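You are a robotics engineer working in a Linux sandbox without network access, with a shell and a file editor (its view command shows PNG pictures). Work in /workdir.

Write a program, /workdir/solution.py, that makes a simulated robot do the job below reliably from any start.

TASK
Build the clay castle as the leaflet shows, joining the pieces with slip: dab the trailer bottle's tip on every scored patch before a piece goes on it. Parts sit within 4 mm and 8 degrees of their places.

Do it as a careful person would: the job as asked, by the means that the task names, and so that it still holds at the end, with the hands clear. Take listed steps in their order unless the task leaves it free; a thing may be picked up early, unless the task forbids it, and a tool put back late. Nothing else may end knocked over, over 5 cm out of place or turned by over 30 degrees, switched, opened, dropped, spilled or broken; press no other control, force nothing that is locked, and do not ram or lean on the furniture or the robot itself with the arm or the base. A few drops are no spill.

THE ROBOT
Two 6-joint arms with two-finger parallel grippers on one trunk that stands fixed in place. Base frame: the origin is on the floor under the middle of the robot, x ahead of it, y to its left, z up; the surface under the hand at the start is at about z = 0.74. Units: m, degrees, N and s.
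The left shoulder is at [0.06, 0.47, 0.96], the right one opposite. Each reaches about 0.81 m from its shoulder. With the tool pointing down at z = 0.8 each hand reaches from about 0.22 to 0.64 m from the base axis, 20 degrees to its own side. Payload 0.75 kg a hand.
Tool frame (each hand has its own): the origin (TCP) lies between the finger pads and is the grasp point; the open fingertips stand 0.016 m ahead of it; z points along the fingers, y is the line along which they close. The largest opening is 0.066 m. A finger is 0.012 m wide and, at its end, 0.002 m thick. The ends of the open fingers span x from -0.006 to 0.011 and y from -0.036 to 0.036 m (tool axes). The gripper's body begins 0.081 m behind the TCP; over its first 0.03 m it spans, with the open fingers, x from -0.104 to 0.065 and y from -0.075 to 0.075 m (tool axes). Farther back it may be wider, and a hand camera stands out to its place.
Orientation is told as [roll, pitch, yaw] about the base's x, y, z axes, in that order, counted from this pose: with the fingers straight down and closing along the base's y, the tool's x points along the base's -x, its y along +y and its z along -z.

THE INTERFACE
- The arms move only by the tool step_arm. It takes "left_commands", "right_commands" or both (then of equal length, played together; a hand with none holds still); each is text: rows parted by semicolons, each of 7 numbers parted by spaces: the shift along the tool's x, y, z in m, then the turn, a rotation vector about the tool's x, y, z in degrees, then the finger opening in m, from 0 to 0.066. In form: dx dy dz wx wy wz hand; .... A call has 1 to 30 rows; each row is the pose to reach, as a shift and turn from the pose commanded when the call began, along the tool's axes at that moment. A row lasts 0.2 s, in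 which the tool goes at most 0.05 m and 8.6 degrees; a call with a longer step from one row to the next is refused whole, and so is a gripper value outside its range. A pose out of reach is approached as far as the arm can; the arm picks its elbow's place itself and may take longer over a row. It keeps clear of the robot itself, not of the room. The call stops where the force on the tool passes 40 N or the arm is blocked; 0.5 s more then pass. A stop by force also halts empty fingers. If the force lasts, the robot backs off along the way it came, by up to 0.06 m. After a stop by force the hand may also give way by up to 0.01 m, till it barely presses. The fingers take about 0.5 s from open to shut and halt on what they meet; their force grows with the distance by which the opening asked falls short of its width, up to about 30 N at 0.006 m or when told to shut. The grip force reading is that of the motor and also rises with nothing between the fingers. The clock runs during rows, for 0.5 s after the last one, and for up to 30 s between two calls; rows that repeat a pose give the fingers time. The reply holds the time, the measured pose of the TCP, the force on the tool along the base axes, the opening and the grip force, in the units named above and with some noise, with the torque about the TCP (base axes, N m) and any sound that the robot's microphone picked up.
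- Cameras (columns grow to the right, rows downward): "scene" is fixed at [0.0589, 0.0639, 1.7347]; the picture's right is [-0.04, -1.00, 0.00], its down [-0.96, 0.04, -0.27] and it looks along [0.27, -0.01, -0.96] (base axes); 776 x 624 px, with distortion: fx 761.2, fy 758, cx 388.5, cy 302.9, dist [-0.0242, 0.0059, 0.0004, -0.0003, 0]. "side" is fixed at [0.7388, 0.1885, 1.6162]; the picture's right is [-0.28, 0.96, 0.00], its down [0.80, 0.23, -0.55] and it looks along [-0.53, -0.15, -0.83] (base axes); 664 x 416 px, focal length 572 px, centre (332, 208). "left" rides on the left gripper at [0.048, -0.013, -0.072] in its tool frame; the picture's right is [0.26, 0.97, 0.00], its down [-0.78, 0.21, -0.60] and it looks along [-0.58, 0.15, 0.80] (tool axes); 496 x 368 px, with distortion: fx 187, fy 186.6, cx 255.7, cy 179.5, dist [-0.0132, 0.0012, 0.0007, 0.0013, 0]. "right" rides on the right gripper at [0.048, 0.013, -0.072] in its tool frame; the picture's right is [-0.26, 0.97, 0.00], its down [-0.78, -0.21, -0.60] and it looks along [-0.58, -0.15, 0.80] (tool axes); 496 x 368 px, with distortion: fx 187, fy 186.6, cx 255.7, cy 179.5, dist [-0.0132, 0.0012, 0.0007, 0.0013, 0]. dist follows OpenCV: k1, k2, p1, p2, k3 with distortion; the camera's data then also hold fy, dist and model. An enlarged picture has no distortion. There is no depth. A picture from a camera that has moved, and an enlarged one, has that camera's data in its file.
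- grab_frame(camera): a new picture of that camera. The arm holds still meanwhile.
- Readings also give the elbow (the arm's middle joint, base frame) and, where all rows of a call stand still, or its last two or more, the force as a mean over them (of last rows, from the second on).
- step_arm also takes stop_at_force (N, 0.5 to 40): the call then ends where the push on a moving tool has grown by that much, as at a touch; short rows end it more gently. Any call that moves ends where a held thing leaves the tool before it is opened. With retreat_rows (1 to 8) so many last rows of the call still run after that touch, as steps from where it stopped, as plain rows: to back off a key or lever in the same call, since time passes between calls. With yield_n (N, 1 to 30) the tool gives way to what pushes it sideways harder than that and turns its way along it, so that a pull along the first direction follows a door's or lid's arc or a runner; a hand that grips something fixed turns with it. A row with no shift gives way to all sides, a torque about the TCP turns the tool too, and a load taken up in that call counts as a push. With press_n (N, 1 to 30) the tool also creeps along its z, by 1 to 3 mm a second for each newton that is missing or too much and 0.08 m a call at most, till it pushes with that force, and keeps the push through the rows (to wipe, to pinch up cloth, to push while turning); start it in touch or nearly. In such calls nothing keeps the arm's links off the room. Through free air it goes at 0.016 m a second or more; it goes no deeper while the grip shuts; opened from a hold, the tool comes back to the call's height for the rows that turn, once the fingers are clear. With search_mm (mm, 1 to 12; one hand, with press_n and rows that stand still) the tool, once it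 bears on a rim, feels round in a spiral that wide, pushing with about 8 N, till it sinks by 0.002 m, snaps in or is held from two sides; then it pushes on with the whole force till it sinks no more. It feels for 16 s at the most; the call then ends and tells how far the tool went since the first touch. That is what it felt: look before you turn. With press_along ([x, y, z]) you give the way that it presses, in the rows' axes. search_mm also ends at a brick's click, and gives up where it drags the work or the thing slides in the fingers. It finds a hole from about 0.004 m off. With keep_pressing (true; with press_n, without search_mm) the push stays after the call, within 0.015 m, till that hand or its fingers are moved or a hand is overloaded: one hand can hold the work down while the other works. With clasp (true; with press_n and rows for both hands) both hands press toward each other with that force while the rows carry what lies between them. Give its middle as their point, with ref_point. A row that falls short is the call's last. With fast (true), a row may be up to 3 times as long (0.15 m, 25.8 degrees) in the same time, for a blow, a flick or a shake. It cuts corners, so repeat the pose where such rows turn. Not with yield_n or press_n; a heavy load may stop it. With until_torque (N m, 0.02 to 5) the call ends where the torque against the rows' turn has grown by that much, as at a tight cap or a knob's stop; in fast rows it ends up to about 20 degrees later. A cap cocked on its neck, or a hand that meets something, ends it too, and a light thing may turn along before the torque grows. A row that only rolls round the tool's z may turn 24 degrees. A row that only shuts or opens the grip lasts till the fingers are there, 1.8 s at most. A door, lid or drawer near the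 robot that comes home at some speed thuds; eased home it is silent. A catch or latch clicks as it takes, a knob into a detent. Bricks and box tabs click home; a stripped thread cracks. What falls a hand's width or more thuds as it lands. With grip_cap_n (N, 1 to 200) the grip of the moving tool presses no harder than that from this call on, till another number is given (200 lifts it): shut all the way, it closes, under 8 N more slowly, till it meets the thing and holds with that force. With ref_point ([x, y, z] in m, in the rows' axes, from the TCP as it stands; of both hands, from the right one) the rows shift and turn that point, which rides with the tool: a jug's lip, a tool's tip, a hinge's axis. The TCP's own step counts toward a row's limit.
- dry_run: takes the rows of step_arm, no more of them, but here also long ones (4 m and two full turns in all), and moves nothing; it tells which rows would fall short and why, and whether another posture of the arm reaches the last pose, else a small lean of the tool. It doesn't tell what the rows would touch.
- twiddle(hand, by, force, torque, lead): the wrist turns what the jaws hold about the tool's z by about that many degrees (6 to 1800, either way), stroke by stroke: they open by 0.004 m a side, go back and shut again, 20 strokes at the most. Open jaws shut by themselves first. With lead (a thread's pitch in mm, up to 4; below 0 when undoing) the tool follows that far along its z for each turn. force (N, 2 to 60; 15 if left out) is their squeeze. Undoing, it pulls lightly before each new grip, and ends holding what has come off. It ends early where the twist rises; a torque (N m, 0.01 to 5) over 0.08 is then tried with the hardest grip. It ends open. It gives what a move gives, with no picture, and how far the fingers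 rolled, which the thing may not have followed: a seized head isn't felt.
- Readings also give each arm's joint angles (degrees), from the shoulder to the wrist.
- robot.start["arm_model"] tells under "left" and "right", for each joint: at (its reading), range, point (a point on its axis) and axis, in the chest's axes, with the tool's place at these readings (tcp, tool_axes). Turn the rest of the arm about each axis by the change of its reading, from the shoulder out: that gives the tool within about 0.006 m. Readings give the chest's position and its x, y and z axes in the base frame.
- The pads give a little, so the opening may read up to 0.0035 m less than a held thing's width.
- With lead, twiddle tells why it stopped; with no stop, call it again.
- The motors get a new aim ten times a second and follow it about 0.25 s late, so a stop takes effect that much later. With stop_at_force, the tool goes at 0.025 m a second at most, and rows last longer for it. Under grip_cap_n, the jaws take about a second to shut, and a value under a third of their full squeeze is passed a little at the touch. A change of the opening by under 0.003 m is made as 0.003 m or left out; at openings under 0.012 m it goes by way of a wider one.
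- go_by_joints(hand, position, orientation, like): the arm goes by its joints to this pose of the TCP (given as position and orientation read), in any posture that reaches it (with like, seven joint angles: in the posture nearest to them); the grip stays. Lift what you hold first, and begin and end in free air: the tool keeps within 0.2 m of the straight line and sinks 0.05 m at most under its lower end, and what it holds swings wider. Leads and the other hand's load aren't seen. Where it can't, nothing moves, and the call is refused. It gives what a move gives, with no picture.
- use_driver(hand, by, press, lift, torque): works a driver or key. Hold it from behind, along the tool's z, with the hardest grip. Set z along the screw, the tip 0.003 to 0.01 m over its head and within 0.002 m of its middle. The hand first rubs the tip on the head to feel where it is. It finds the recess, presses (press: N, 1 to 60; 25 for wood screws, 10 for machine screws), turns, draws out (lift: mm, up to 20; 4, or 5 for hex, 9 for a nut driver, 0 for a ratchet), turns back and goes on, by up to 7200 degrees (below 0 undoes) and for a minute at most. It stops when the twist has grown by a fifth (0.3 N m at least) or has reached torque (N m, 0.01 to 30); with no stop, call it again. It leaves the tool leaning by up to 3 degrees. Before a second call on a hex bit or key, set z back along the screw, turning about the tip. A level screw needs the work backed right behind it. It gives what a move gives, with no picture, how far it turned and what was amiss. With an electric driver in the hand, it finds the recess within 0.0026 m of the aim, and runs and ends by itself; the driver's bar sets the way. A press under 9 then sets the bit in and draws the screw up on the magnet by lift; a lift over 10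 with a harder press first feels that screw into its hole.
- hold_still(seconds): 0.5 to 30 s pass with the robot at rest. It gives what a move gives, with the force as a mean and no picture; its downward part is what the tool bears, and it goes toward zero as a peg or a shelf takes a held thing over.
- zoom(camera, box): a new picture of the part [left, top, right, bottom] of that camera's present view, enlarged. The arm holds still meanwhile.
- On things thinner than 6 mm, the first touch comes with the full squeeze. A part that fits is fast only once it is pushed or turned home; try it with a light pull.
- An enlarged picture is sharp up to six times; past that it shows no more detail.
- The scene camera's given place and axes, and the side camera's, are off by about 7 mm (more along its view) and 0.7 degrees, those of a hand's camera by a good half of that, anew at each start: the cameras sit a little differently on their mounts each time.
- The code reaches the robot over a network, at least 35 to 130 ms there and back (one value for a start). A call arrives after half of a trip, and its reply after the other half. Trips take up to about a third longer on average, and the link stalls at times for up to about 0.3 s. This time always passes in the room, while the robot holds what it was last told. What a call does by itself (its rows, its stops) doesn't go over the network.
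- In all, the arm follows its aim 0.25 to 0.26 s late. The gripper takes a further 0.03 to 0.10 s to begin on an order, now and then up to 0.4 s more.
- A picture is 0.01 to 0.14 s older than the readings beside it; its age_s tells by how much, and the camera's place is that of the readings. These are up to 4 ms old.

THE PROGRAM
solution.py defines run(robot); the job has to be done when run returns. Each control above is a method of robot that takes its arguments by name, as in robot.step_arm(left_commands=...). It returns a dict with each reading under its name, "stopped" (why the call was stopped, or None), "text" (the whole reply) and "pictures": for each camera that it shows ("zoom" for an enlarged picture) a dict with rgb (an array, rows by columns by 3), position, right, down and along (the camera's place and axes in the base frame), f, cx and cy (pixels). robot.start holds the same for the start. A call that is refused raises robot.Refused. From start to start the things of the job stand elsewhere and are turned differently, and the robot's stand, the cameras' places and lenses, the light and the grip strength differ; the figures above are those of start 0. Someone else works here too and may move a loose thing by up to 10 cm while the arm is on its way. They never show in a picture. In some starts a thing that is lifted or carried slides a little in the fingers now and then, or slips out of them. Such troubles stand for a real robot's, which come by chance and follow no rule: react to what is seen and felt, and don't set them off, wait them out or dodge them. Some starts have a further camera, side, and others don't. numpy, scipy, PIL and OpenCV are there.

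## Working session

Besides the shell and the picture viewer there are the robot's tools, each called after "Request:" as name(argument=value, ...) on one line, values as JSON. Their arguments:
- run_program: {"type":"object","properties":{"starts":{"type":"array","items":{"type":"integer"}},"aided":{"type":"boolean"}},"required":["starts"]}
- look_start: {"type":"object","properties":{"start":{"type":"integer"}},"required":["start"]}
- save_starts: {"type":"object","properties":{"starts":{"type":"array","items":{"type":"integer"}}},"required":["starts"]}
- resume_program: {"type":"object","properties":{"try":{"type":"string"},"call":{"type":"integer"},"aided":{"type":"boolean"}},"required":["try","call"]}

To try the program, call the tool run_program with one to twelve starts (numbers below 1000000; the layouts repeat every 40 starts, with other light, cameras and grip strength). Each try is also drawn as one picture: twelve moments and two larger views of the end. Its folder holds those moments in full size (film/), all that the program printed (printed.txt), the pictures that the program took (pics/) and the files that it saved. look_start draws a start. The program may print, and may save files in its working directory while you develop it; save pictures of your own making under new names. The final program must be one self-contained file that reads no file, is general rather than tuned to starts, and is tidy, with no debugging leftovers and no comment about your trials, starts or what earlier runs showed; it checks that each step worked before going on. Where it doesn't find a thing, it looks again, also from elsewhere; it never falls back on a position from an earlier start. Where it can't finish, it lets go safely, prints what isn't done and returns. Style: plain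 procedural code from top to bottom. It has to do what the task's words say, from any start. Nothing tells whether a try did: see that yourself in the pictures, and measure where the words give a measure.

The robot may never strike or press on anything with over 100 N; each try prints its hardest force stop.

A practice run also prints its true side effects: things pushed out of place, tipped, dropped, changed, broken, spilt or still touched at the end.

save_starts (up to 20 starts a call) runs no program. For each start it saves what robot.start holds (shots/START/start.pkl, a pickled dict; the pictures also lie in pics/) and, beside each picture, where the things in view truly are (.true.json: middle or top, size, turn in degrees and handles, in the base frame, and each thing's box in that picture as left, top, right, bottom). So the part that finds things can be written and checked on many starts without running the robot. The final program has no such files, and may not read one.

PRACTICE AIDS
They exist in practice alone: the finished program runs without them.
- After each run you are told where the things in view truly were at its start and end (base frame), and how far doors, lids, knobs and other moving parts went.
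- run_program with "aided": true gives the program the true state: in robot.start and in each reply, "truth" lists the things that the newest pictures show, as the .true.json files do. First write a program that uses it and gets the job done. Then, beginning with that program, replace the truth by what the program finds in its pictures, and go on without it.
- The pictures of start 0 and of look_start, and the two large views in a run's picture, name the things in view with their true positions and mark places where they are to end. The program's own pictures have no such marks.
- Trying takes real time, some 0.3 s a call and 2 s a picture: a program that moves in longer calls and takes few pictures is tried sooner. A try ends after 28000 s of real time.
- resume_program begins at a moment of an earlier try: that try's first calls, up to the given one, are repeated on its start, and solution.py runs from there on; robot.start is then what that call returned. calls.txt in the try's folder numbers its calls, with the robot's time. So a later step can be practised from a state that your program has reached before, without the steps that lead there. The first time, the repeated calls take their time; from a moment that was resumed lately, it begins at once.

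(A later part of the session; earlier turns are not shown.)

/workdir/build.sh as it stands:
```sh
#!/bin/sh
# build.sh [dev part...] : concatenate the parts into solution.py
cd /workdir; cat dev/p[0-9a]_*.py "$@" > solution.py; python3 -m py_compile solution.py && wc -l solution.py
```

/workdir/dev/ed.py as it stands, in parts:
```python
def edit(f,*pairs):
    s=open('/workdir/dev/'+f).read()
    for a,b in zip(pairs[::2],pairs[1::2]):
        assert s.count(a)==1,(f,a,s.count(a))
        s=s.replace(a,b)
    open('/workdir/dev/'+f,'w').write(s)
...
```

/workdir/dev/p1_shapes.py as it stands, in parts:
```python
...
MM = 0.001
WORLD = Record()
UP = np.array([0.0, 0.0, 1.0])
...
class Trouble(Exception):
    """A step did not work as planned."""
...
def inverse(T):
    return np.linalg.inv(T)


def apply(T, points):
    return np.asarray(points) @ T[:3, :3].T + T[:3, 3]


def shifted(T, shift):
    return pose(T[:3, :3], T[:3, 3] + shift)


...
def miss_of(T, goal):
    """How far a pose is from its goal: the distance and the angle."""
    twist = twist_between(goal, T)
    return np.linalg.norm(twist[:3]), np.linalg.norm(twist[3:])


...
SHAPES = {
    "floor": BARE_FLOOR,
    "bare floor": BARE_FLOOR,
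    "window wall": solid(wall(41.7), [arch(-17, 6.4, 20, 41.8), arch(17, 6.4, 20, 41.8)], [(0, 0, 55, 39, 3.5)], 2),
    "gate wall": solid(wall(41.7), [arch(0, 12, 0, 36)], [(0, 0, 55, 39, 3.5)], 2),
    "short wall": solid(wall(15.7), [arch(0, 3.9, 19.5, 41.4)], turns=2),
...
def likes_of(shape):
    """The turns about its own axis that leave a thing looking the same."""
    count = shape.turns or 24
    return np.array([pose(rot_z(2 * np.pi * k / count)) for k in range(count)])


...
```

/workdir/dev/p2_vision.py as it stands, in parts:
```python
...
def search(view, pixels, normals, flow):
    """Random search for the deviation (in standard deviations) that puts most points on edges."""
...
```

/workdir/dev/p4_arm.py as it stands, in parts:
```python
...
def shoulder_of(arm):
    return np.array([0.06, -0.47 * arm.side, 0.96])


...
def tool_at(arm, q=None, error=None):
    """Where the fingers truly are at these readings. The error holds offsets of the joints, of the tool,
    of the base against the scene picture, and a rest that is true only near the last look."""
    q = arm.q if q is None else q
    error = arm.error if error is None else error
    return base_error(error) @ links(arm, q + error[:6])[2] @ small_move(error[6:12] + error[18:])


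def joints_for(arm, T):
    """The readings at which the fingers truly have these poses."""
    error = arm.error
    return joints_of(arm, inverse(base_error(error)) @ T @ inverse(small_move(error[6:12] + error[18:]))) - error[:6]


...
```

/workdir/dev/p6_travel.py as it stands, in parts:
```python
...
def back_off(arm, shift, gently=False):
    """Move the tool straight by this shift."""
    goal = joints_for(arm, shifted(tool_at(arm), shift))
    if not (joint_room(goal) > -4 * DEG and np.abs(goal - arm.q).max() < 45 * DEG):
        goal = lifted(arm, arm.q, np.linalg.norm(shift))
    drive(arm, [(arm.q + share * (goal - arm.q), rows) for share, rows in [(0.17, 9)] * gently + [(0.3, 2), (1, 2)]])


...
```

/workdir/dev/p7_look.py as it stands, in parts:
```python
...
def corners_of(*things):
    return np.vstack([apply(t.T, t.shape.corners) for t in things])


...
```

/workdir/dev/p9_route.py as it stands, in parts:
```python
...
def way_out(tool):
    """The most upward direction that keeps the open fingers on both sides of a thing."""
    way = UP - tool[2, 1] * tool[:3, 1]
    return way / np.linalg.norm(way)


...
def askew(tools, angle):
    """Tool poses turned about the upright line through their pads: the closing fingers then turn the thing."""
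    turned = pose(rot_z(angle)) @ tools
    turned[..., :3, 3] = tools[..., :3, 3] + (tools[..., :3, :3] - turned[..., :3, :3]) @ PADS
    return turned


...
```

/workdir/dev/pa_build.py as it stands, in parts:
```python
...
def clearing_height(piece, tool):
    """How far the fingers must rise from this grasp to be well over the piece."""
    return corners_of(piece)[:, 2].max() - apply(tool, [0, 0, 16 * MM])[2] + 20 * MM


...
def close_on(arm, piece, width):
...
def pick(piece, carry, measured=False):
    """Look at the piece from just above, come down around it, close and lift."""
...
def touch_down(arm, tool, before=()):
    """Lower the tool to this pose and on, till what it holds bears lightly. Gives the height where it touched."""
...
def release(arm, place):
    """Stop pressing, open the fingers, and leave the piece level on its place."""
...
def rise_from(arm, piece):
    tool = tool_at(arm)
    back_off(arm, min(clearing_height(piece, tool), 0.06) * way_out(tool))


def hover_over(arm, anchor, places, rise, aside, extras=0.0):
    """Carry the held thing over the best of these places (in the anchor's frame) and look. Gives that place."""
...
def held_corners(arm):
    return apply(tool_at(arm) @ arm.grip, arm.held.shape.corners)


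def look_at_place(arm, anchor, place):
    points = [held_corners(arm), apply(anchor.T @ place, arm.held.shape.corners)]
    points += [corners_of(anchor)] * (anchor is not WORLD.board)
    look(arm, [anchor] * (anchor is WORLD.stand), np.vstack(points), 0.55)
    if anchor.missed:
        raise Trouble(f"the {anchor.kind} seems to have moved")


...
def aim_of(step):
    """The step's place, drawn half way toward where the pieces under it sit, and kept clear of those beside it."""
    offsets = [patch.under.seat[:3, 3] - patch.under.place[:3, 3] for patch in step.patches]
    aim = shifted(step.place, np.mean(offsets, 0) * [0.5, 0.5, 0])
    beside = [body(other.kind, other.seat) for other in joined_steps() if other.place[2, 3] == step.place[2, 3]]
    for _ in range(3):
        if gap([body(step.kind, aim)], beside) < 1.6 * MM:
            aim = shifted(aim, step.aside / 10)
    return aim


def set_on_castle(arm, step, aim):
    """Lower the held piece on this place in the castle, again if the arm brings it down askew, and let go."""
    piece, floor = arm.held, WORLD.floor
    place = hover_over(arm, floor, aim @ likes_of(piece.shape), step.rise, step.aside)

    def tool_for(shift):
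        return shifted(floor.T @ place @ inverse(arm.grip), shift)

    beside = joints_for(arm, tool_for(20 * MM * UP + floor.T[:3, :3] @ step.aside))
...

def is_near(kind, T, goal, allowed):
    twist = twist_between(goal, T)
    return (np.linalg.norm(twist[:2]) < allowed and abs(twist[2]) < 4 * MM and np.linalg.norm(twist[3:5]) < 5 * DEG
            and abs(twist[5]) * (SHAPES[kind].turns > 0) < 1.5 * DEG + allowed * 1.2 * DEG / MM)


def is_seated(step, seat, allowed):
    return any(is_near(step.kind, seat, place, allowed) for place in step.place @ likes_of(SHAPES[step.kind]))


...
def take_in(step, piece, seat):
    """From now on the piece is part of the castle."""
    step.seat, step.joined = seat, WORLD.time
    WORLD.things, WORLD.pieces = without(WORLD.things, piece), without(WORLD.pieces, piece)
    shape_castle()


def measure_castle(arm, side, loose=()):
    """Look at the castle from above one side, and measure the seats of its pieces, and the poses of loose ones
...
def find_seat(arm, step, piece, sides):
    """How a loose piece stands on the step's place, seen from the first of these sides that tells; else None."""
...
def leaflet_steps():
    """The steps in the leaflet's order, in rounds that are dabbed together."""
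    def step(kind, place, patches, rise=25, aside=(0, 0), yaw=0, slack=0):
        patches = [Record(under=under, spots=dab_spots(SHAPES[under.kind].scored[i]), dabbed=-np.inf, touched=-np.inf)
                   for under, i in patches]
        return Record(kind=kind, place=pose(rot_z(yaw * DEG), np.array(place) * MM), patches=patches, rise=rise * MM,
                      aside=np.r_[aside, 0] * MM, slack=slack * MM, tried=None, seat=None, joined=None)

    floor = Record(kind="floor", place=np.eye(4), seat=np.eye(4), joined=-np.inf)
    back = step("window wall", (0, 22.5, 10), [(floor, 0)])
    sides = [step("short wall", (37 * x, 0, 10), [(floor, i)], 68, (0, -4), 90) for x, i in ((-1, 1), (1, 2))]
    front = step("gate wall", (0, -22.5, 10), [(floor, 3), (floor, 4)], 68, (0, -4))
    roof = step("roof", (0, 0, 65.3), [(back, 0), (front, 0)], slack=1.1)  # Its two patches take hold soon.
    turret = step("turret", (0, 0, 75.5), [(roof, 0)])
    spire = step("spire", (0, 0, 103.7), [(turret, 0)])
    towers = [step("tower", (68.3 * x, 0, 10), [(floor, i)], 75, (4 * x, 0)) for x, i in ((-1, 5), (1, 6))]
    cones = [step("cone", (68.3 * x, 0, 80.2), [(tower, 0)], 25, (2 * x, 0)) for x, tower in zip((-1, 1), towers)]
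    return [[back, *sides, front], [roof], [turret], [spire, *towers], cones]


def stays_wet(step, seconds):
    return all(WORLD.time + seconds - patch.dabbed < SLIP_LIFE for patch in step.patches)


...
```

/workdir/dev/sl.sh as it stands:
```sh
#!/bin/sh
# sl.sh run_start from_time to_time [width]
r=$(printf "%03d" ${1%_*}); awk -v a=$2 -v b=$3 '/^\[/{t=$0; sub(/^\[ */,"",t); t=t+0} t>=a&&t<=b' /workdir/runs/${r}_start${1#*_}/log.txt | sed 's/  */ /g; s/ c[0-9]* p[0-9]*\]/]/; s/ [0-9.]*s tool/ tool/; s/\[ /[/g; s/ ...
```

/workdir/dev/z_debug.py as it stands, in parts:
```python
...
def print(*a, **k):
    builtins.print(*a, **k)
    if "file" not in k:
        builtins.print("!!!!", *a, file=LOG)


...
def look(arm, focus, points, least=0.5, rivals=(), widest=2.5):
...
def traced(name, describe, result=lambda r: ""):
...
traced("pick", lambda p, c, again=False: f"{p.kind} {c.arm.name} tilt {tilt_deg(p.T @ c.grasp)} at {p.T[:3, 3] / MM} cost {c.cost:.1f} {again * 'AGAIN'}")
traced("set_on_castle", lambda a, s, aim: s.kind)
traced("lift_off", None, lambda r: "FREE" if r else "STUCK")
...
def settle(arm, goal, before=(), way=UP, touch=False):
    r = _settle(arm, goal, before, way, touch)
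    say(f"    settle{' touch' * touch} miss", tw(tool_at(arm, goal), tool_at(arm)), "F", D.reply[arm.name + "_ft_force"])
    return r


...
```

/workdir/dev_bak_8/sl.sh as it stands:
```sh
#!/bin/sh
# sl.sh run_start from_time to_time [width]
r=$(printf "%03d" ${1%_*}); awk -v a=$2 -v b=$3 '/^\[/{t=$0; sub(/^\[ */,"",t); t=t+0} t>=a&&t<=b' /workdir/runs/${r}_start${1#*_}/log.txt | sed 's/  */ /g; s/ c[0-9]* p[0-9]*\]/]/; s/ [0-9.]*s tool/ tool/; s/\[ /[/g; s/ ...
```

```bash
cd /workdir/dev; cat > relstat.py <<'E'
import re,glob,sys,numpy as np
np.set_printoptions(precision=1,suppress=True)
R={}
for f in sorted(sum([glob.glob(f'../runs/{r}_*/log.txt') for r in sys.argv[1:]],[])):
    prev='';kind=None;held=None
    for l in open(f):
        m=re.search(r'\] (?:join|set_on_castle) (.*)',l)
        if m: kind=m[1].strip()
        if '] pick' in l or 'recover' in l: kind=None
        m=re.search(r'held\(\d+\).*true-mine \[(.*?)\]',l)
        if m: held=np.array(m[1].split(),float)
        m=re.search(r'\] L(\d+) .*\] ?(\w[\w ]*)\((\d+),([\d.]+),([\d.]+)\)\[(.*?)\]\[.*?\] floor\((\d+),([\d.]+),([\d.]+)\).*true-mine \[(.*?)\]',l)
        if m and kind and 'fingers' in prev and m[2].strip()==kind:
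            R.setdefault(kind,[]).append((int(m[3]),float(m[4]),float(m[5]),int(m[7]),np.linalg.norm(np.array(m[6].split(),float)[:2]),np.linalg.norm(np.array(m[10].split(),float)[:2]),np.linalg.norm(held[:2]),f.split('/')[2],m[1]))
        prev=l
for k,v in R.items():
    a=np.array([r[:7] for r in v]); print(k,len(a),'after',np.percentile(a[:,5],[50,90,100]),'held before',np.percentile(a[:,6],[50,90,100]),'seen',np.percentile(a[:,0],[0,10,50]))
    for r in v:
        if r[5]>2.1 or r[6]>2.6: print('     seen %d match %.2f firm %.2f floor %d change %.1f err %.1f before %.1f %s L%s'%r)
E
python3 relstat.py 040 041 047 048
```

```text
window wall 32 after [0.9 1.5 1.7] held before [0.7 1.5 2.1] seen [193.  204.2 246.5]
short wall 60 after [ 0.8  1.7 11. ] held before [ 1.3  3.1 13.2] seen [ 34.   72.5 128.5]
     seen 139 match 0.79 firm 0.36 floor 442 change 0.2 err 1.7 before 3.3 040_start100 L56
     seen 142 match 0.72 firm 0.20 floor 432 change 4.1 err 1.2 before 4.4 040_start100 L58
     seen 123 match 0.73 firm 0.43 floor 533 change 5.3 err 1.5 before 5.3 040_start100 L70
     seen 134 match 0.71 firm 0.65 floor 564 change 1.8 err 0.6 before 2.9 040_start111 L62
     seen 160 match 0.81 firm 0.31 floor 329 change 0.6 err 1.4 before 3.1 040_start139 L74
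     seen 43 match 0.60 firm 0.19 floor 213 change 1.8 err 11.0 before 13.2 040_start72 L62
     seen 50 match 0.60 firm 0.10 floor 202 change 0.0 err 7.3 before 8.1 040_start72 L64
     seen 132 match 0.70 firm 0.49 floor 255 change 2.6 err 0.4 before 4.1 041_start74 L61
     seen 124 match 0.72 firm 0.63 floor 441 change 1.9 err 1.4 before 2.8 048_start3005 L78
     seen 125 match 0.73 firm 0.57 floor 440 change 1.2 err 0.8 before 2.7 048_start3005 L81
     seen 34 match 0.69 firm 0.22 floor 232 change 2.4 err 3.4 before 0.7 048_start3072 L63
     seen 37 match 0.70 firm 0.23 floor 215 change 1.9 err 0.6 before 3.1 048_start3072 L65
     seen 35 match 0.71 firm 0.22 floor 232 change 1.9 err 3.6 before 0.9 048_start3072 L67
     seen 37 match 0.73 firm 0.27 floor 216 change 2.3 err 0.5 before 3.0 048_start3072 L70
     seen 103 match 0.71 firm 0.57 floor 513 change 3.0 err 0.8 before 2.6 048_start3072 L99
gate wall 23 after [0.7 1.5 1.6] held before [0.8 1.4 2.3] seen [160. 206. 261.]
roof 22 after [0.5 1.2 1.7] held before [0.7 1.3 1.9] seen [334.  374.5 469.5]
turret 19 after [1.  1.6 2.6] held before [0.7 1.2 1.3] seen [ 77.  107.2 137. ]
     seen 77 match 0.85 firm 0.26 floor 400 change 0.9 err 2.6 before 1.2 040_start111 L114
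spire 19 after [0.6 1.4 1.7] held before [0.8 1.  1.1] seen [127. 147. 175.]
tower 45 after [1.  2.4 2.9] held before [0.9 2.4 3.1] seen [109.  110.4 121. ]
     seen 116 match 0.71 firm 0.58 floor 437 change 0.9 err 2.5 before 1.3 040_start109 L165
     seen 110 match 0.77 firm 0.63 floor 461 change 0.7 err 1.2 before 2.6 041_start120 L142
     seen 112 match 0.78 firm 0.49 floor 395 change 0.6 err 2.1 before 0.7 041_start145 L139
     seen 109 match 0.72 firm 0.54 floor 412 change 0.7 err 2.6 before 0.2 041_start73 L160
     seen 120 match 0.76 firm 0.58 floor 419 change 0.1 err 2.8 before 0.9 041_start76 L141
     seen 121 match 0.75 firm 0.58 floor 410 change 0.2 err 2.0 before 3.0 041_start76 L143
     seen 120 match 0.86 firm 0.67 floor 423 change 1.2 err 2.8 before 1.5 048_start3005 L158
     seen 121 match 0.92 firm 0.73 floor 414 change 0.7 err 2.9 before 3.1 048_start3005 L163
     seen 153 match 0.89 firm 0.80 floor 325 change 0.8 err 2.2 before 2.2 048_start3049 L172
cone 35 after [0.9 1.4 2.2] held before [0.9 1.4 2.1] seen [82.  86.4 93. ]
     seen 106 match 0.74 firm 0.60 floor 286 change 0.3 err 2.2 before 1.1 048_start3049 L212
```

```bash
cd /workdir; for f in runs/051_*/log.txt runs/052_start4032/log.txt; do grep  "SEAT" $f | sed 's/  */ /g; s/.*SEAT //; s/ true-mine.*//; s/\[ /[/; s/ off//; s/ wall//' | tr '\n' ';'; echo; done; cd dev; python3 - <<'E'
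exec(open('dbg.py').read())
for k in ('window wall','short wall','gate wall','tower','roof','turret'):
    c=SHAPES[k].corners/MM; print(k,c.min(0).round(1),c.max(0).round(1))
E
```

```text
window [0.2 0.5];window [0.6 0.5];short [0.4 -0.1];short [0.3 0.3];short [-0.2 -0.2];gate [0.2 0.1];roof [-0.4 -0.4];roof [-0.2 -0.4];turret [-0.1 -0.6];turret [1.3 -0.8];spire [1.2 -0.4];spire [2.4 -1. ];spire [2.7 -1.3];spire [2.8 -0.3];tower [-1.8 0. ];tower [0.7 -0.1];tower [0.5 0.1];cone [0.9 -0.3];cone [0.5 -0.3];cone [0.3 0. ];cone [0.4 0.5];
window [-0.1 0.4];window [0.5 0.4];short [-0.9 1.3];short [1.1 -1.1];short [0.3 0.3];short [0.8 0.3];gate [-0.2 -0.3];gate [5.3 -8.4];roof [1.5 -1.2];roof [1.9 -1. ];turret [1.9 -0.6];turret [0.8 0.6];spire [0.2 0.4];spire [-0.1 -0.9];tower [-0.4 0.8];tower [0.7 -0. ];tower [-0.2 0.9];cone [-0.3 0.8];cone [0.7 0.3];cone [0.1 0.9];cone [0.4 1.3];
window [-0.2 0.1];window [0.8 -1.4];short [-0. -1.7];short [-0.5 -1.9];short [-0.9 -0.6];gate [0.8 -0.6];roof [2.2 -0.6];roof [1.7 -0.2];turret [0.3 -0.1];turret [1.2 -0.9];spire [1.3 0.4];spire [1.4 0.2];tower [0.3 0.1];tower [-0.1 0. ];tower [-0.8 -0.4];tower [-2. 1.2];cone [0.2 -0.7];cone [0.1 -0.3];cone [0.1 0.4];cone [-1.2 1.8];
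window [-0.8 -0.6];window [-0.3 -0.9];short [-0.7 0.5];short [-0.1 -0.8];gate [-0.4 -0.3];gate [1.2 0.3];roof [-0.1 -2.6];turret [-1.4 -1.8];spire [-1.2 0.2];spire [-0.9 -0.3];tower [-0.8 -0.1];tower [0.8 1.1];tower [0.2 -0.8];cone [0.2 -0.9];cone [-0. -1.];cone [1.3 -0.5];cone [0.8 -0.7];
window wall [-41.7  -4.8   0. ] [41.7  4.8 54.8]
short wall [-15.7  -4.8   0. ] [15.7  4.8 54.8]
gate wall [-41.7  -4.8   0. ] [41.7  4.8 54.8]
tower [-17.9 -17.9   0. ] [17.9 17.9 69.5]
roof [-43.7 -28.8   0. ] [43.7 28.8 18.3]
turret [-14.7 -14.7   0. ] [14.7 14.7 27.8]
```

```bash
cd /workdir/dev; grep -n "SEAT gate" ../runs/051_start4010/log.txt | cut -c1-80; sh sl.sh 51_4010 745 812 200 | grep -v "touch_down ->"
```

```text
312:[  769 c355 p109]    SEAT gate wall off [-0.2 -0.3] true-mine [0.4 0.7 0.6]
332:[  813 c383 p124]    SEAT gate wall off [ 5.3 -8.4] true-mine [-0.3  0.1  0.
[747] miss [0.3 0.3 1.8][0.1 0. -0.2] F [1.4, 0.5, 1.6]
[749] miss [0.1 0.2 1.3][0.1 0.1 -0.1] F [1.8, 0.9, 1.7]
[750] fingers 0.0 -> 9.0
[751] set_on_castle gate wall
[755] L92 r q0.76 h0.67/0.67 tool[0 0 0.1][-0.1 -0.1 -0.1] floor(246,0.80,0.48)[0.2 0 -0.][0.1 0. -0.2] held(303)[0.1 0.2 0.1][-0.4 -0.4 0.] true-mine [0.5 -0.1 1.1]
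[758] miss [1.9 0. -1.1][-0.2 0. 0.1] F [2.0, 0.5, 1.8]
[758] L93 r q0.92 h0.71 tool[-0.1 0 0.1][-0.1 -0.1 -0.] held(304)[0.1 0. 0.2][-0.1 0.2 0.] true-mine [0.5 -0.3 1.]
[761] miss [-0.8 -0.9 0.2][-0.2 0. -0.1] F [0.8, 0.4, 1.7]
[761] L94 r q0.80 h0.81 tool[0 0 0.5][-0.1 -0.1 -0.1] held(294)[-0.3 0. -1.2][0.3 -0.4 -0.1] true-mine [0.3 0.4 -0.1]
[764] touch miss [0.5 0.3 3.5][0.2 -0.1 0.2] F [-2.6, -2.9, 5.9]
[766] fingers 33.6 -> 34.1
[767] measure_castle -1
[769] L95 r q0.76 h tool[-0.1 -0.8 -0.1][0.2 0.2 0.1] gate wall(196,0.78,0.60)[0.4 0.5 0.][0 0.1 0.1] floor(498,0.80,0.68)[0 0.7 -0.][-0.1 -0.1 0.2] true-mine [0.3 0.4 0.6]
[769] SEAT gate wall off [-0.2 -0.3] true-mine [0.4 0.7 0.6]
[769] pick gate wall right tilt 30 at [504.7 -88.7 758.4] cost 1.1 AGAIN
[773] miss [0.7 1.3 0.4][0.2 0 -0.2] F [1.9, 0.8, 1.3]
[773] L96 r q0.89 h tool[-0.4 0.9 -0.2][0 -0.3 0.1]
[775] miss [-1.2 -1.1 -1.9][-0.1 -0.3 0.2] F [1.8, 1.1, 1.1]
[777] miss [0.5 0.2 1.8][0.1 0.3 -0.2] F [1.9, 0.7, 2.8]
[780] miss [0.2 0.1 0.6][-0.1 -0.3 0.3] F [0.2, -0.7, 2.1]
[780] fingers 0.0 -> 9.0
!!!! AGAIN gate wall after 18 s floor [1 0 0]
[782] set_on_castle gate wall
[784] L97 r q0.77 h0.52/0.57 tool[0.1 -0.2 0.2][0.1 0.1 -0.1] floor(262,0.79,0.54)[0.1 0.7 0.][0 0 -0.1] held(291)[1.9 -0.9 -2.9][1.2 4.2 0.2] true-mine [-2.6 -2.3 -73.6]
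!!!! 785 s: the right hand lost its hold
[785] recover 
[790] P98 1.6s lost ['gate wall'] tipped [('bottle', 0), ('spire', 1), ('tower', 2)] unknown []
[798] L99 l q1.07 h tool[0.1 -0.3 0.4][0. 0 0.1]
[798] P100 5.1s lost [] tipped [('bottle', 0), ('spire', 1), ('tower', 2)] unknown []
[798] ROUND ['gate wall']
[798] review gate wall
[808] measure_castle -1
```

```bash
cd /workdir; cp -r dev dev_bak_9 2>/dev/null; cd dev; cat ed.py; cat > /tmp/e.py <<'E'
from ed import *
f='pa_build.py'
s=open(f).read()
a=s.index('def set_on_castle(');b=s.index('def is_near(')
new='''def bring_to_castle(arm, step):
    """Carry the held piece to just above its place in the castle, and look. Gives that place."""
    piece, floor = arm.held, WORLD.floor
    place = hover_over(arm, floor, aim_of(step) @ likes_of(piece.shape), step.rise, step.aside)
    tool = floor.T @ place @ inverse(arm.grip)
    beside = joints_for(arm, shifted(tool, 20 * MM * UP + floor.T[:3, :3] @ step.aside))
    if settle(arm, joints_for(arm, shifted(tool, 6 * MM * UP)), [(beside, 1 + int(step.rise / 0.012))]) > 10 * MM:
        raise Trouble(f"the {piece.kind} met something on its way down")
    look_at_place(arm, floor, place)
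    if not stays_wet(step, 0):
        raise Trouble(f"the slip for the {piece.kind} has dried")
    return place


def set_on_castle(arm, step, place):
    """Set the held piece on its place and let go. The slip soon takes hold, so it is lifted again only if the arm
    has brought it down well askew."""
    piece, floor = arm.held, WORLD.floor
    step.tried, lead = piece, (shoulder_of(arm) - floor.T[:3, 3]) * [1, 1, 0] / 1400  # Pressing bends the arm outward.
    for allowed in np.array([1.8, 2.3, 3.0, np.inf]) * MM + step.slack:
        height = touch_down(arm, shifted(floor.T @ place @ inverse(arm.grip), lead))
        if height > 12 * MM:
            raise Trouble(f"the {piece.kind} met something on its way down")
        if abs(height) > 3.5 * MM and allowed < np.inf:  # The touch tells better than the pictures how low it hangs.
            arm.grip = arm.first_grip = inverse(tool_at(arm)) @ shifted(tool_at(arm) @ arm.grip, -height * UP)
            arm.jolted = True
            look_at_place(arm, floor, place)
        elif is_near(piece.kind, tool_at(arm) @ arm.grip, floor.T @ place, allowed):
            break
        else:
            lead = np.clip(lead - 0.4 * (tool_at(arm) @ arm.grip - floor.T @ place)[:3, 3] * [1, 1, 0], -2 * MM, 2 * MM)
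    release(arm, floor.T @ place)


def shows_off_place(arm, piece, place):
    """Whether a look past the opened fingers shows the piece clearly, and off this place."""
    try:
        look(arm, [piece, WORLD.floor], corners_of(piece, WORLD.floor), 0.55, widest=1.0)
    except Trouble:
        return False
    return piece.seen > 90 and not is_near(piece.kind, piece.T, WORLD.floor.T @ place, 2.5 * MM)


def lift_off(piece, carry):
    """Take a piece off the castle again. If its slip has set, the castle comes along and is put back: False."""
    arm, floor = carry.arm, WORLD.floor
    pick(piece, carry, True)
    place, rest, grip = piece.T, floor.T, arm.grip
    try:
        look(arm, [floor], np.vstack([held_corners(arm), corners_of(floor)]), 0.55, widest=1.0)
        free = miss_of(floor.T, rest)[0] < 1.6 * MM
    except Trouble:
        free = False
    if not free:
        floor.T, arm.grip = rest, grip
        settle(arm, joints_for(arm, place @ inverse(grip)), touch=True)
        release(arm, place)
    return free


def set_anew(piece, carry, step, place, at_once):
    """Take the piece again, at once or with a new grasp, and set it on its place. False if its slip has set."""
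    arm, free = carry.arm, True
    try:
        if at_once:
            close_on(arm, piece, carry.width)
        else:
            free = lift_off(piece, carry)
        if free:
            set_on_castle(arm, step, place)
    except Trouble as trouble:
        if not piece.lost:
            raise
        print(f"{WORLD.time:.0f} s: {trouble}")
    rise_from(arm, piece)
    return free


def join(piece, carry, step):
    """Carry a piece to its place and look at it from above. One that stands off is set anew."""
    arm, floor = carry.arm, WORLD.floor
    pick(piece, carry)
    place = bring_to_castle(arm, step)
    set_on_castle(arm, step, place)
    if piece.kind == "short wall" and shows_off_place(arm, piece, place):  # In the fingers it showed only edge on.
        set_anew(piece, carry, step, place, True)
    else:
        rise_from(arm, piece)
    for allowed in np.array([3.3, 3.8, np.inf]) * MM + step.slack:
        side = 1 if apply(inverse(floor.T) @ tool_at(arm), arm.mount[:3, 3])[1] > 0 else -1
        seat = find_seat(arm, step, piece, [side, -side])
        if seat is None:
            piece.lost = True
            raise Trouble(f"the {piece.kind} is not seen on the castle")
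        if is_seated(step, seat, allowed) or not set_anew(piece, carry, step, place, False):
            break
    take_in(step, piece, seat)
    measure_castle(arm, -side)


'''
open(f,'w').write(s[:a]+new+s[b:])
edit(f,'back_off(arm, min(clearing_height(piece, tool), 0.06) * way_out(tool))','back_off(arm, np.clip(clearing_height(piece, tool), 0.02, 0.06) * way_out(tool))',
 'beside) < 1.6 * MM','beside) < 1.1 * MM','slack=1.1)','slack=0.7)')
edit('z_debug.py','traced("set_on_castle", lambda a, s, aim: s.kind)','traced("bring_to_castle", lambda a, s: s.kind)\ntraced("set_anew", lambda p, c, s, place, now: f"{p.kind} {now}")')
E
PYTHONPATH=. python3 /tmp/e.py; sed -i "s/set_on_castle/bring_to_castle/" relstat.py touchstat.py heldbench.py; awk 'length>120' p[0-9a]_*.py; grep -n "def twist_between" -A5 p*.py | head -8; grep -n "def is_near" -A4 pa_build.py
```

```text
def edit(f,*pairs):
    s=open('/workdir/dev/'+f).read()
    for a,b in zip(pairs[::2],pairs[1::2]):
        assert s.count(a)==1,(f,a,s.count(a))
        s=s.replace(a,b)
    open('/workdir/dev/'+f,'w').write(s)
def between(f,a,b=None):
    s=open('/workdir/dev/'+f).read();i=s.index(a);return s[i:s.index(b,i) if b else None]
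    tilts = np.arange(15, 1 + (45 if kind == "turret" else 90 if box else 135 if kind in ("spire", "cone") else 180), 15)
p1_shapes.py:83:def twist_between(A, B):
p1_shapes.py-84-    return np.r_[B[:3, 3] - A[:3, 3], rot_vector(B[:3, :3] @ A[:3, :3].T)]
p1_shapes.py-85-
p1_shapes.py-86-
p1_shapes.py-87-def miss_of(T, goal):
p1_shapes.py-88-    """How far a pose is from its goal: the distance and the angle."""
361:def is_near(kind, T, goal, allowed):
362-    twist = twist_between(goal, T)
363-    return (np.linalg.norm(twist[:2]) < allowed and abs(twist[2]) < 4 * MM and np.linalg.norm(twist[3:5]) < 5 * DEG
364-            and abs(twist[5]) * (SHAPES[kind].turns > 0) < 1.5 * DEG + allowed * 1.2 * DEG / MM)
365-
```

```bash
cd /workdir/dev; cat > /tmp/e.py <<'E'
from ed import *
edit('p1_shapes.py' if 'tilts = np.arange(15' in open('p1_shapes.py').read() else [f for f in __import__('glob').glob('p[0-9a]_*.py') if 'tilts = np.arange(15' in open(f).read()][0],
'    tilts = np.arange(15, 1 + (45 if kind == "turret" else 90 if box else 135 if kind in ("spire", "cone") else 180), 15)',
'    steepest = 45 if kind == "turret" else 90 if box else 135 if kind in ("spire", "cone") else 180\n    tilts = np.arange(15, steepest + 1, 15)')
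E
PYTHONPATH=. python3 /tmp/e.py; python3 - <<'E'
import glob,re,collections
C=collections.Counter();N=collections.Counter();runs=0
for f in sorted(glob.glob('/workdir/runs/0[3-5]*_*/log.txt')):
    if int(f.split('/')[3][:3])<36: continue
    runs+=1;k=None;out=[]
    for l in open(f):
        m=re.search(r'\[ *(\d+) .*\] pick (.*?) (left|right) tilt',l)
        if m: k=m[2];N[k]+=1
        m=re.search(r'\[ *(\d+) .*fingers 0.0 ->',l)
        if m: t=int(m[1])
        m=re.search(r'!!!! (\d+) s: .*lost its hold',l)
        if m: C[k]+=1; out.append(f'{k}+{int(m[1])-t}')
    if out: print(f.split('/')[3][:3]+f.split('/')[3][9:],out,end='; ')
print();print(runs,C,N)
E
```

```text
03667 ['roof+5', 'tower+4']; 03671 ['window wall+4']; 03678 ['cone+3']; 040100 ['tower+2']; 040108 ['window wall+3']; 040139 ['short wall+5', 'tower+5']; 041120 ['cone+4']; 04158 ['roof+2']; 04173 ['short wall+2', 'cone+4']; 0422001 ['roof+4', 'spire+1']; 0422010 ['tower+5']; 0422037 ['gate wall+3', 'roof+3', 'roof+3', 'spire+3', 'tower+2']; 0452075 ['spire+5', 'spire+6', 'tower+4']; 0483005 ['bottle+1']; 0483049 ['tower+4']; 0494003 ['spire+4', 'tower+2']; 0494036 ['bottle+2', 'cone+4']; 0504010 ['turret+4']; 0514003 ['window wall+2']; 0514010 ['gate wall+5']; 0524014 ['short wall+31']; 
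77 Counter({'tower': 8, 'roof': 5, 'spire': 5, 'cone': 4, 'window wall': 3, 'short wall': 3, 'gate wall': 2, 'bottle': 2, 'turret': 1}) Counter({'bottle': 360, 'short wall': 228, 'tower': 186, 'cone': 123, 'window wall': 104, 'gate wall': 95, 'roof': 79, 'turret': 75, 'spire': 72})
```

```bash
cd /workdir; ./build.sh dev/z_debug.py
```

```text
2831 solution.py
```

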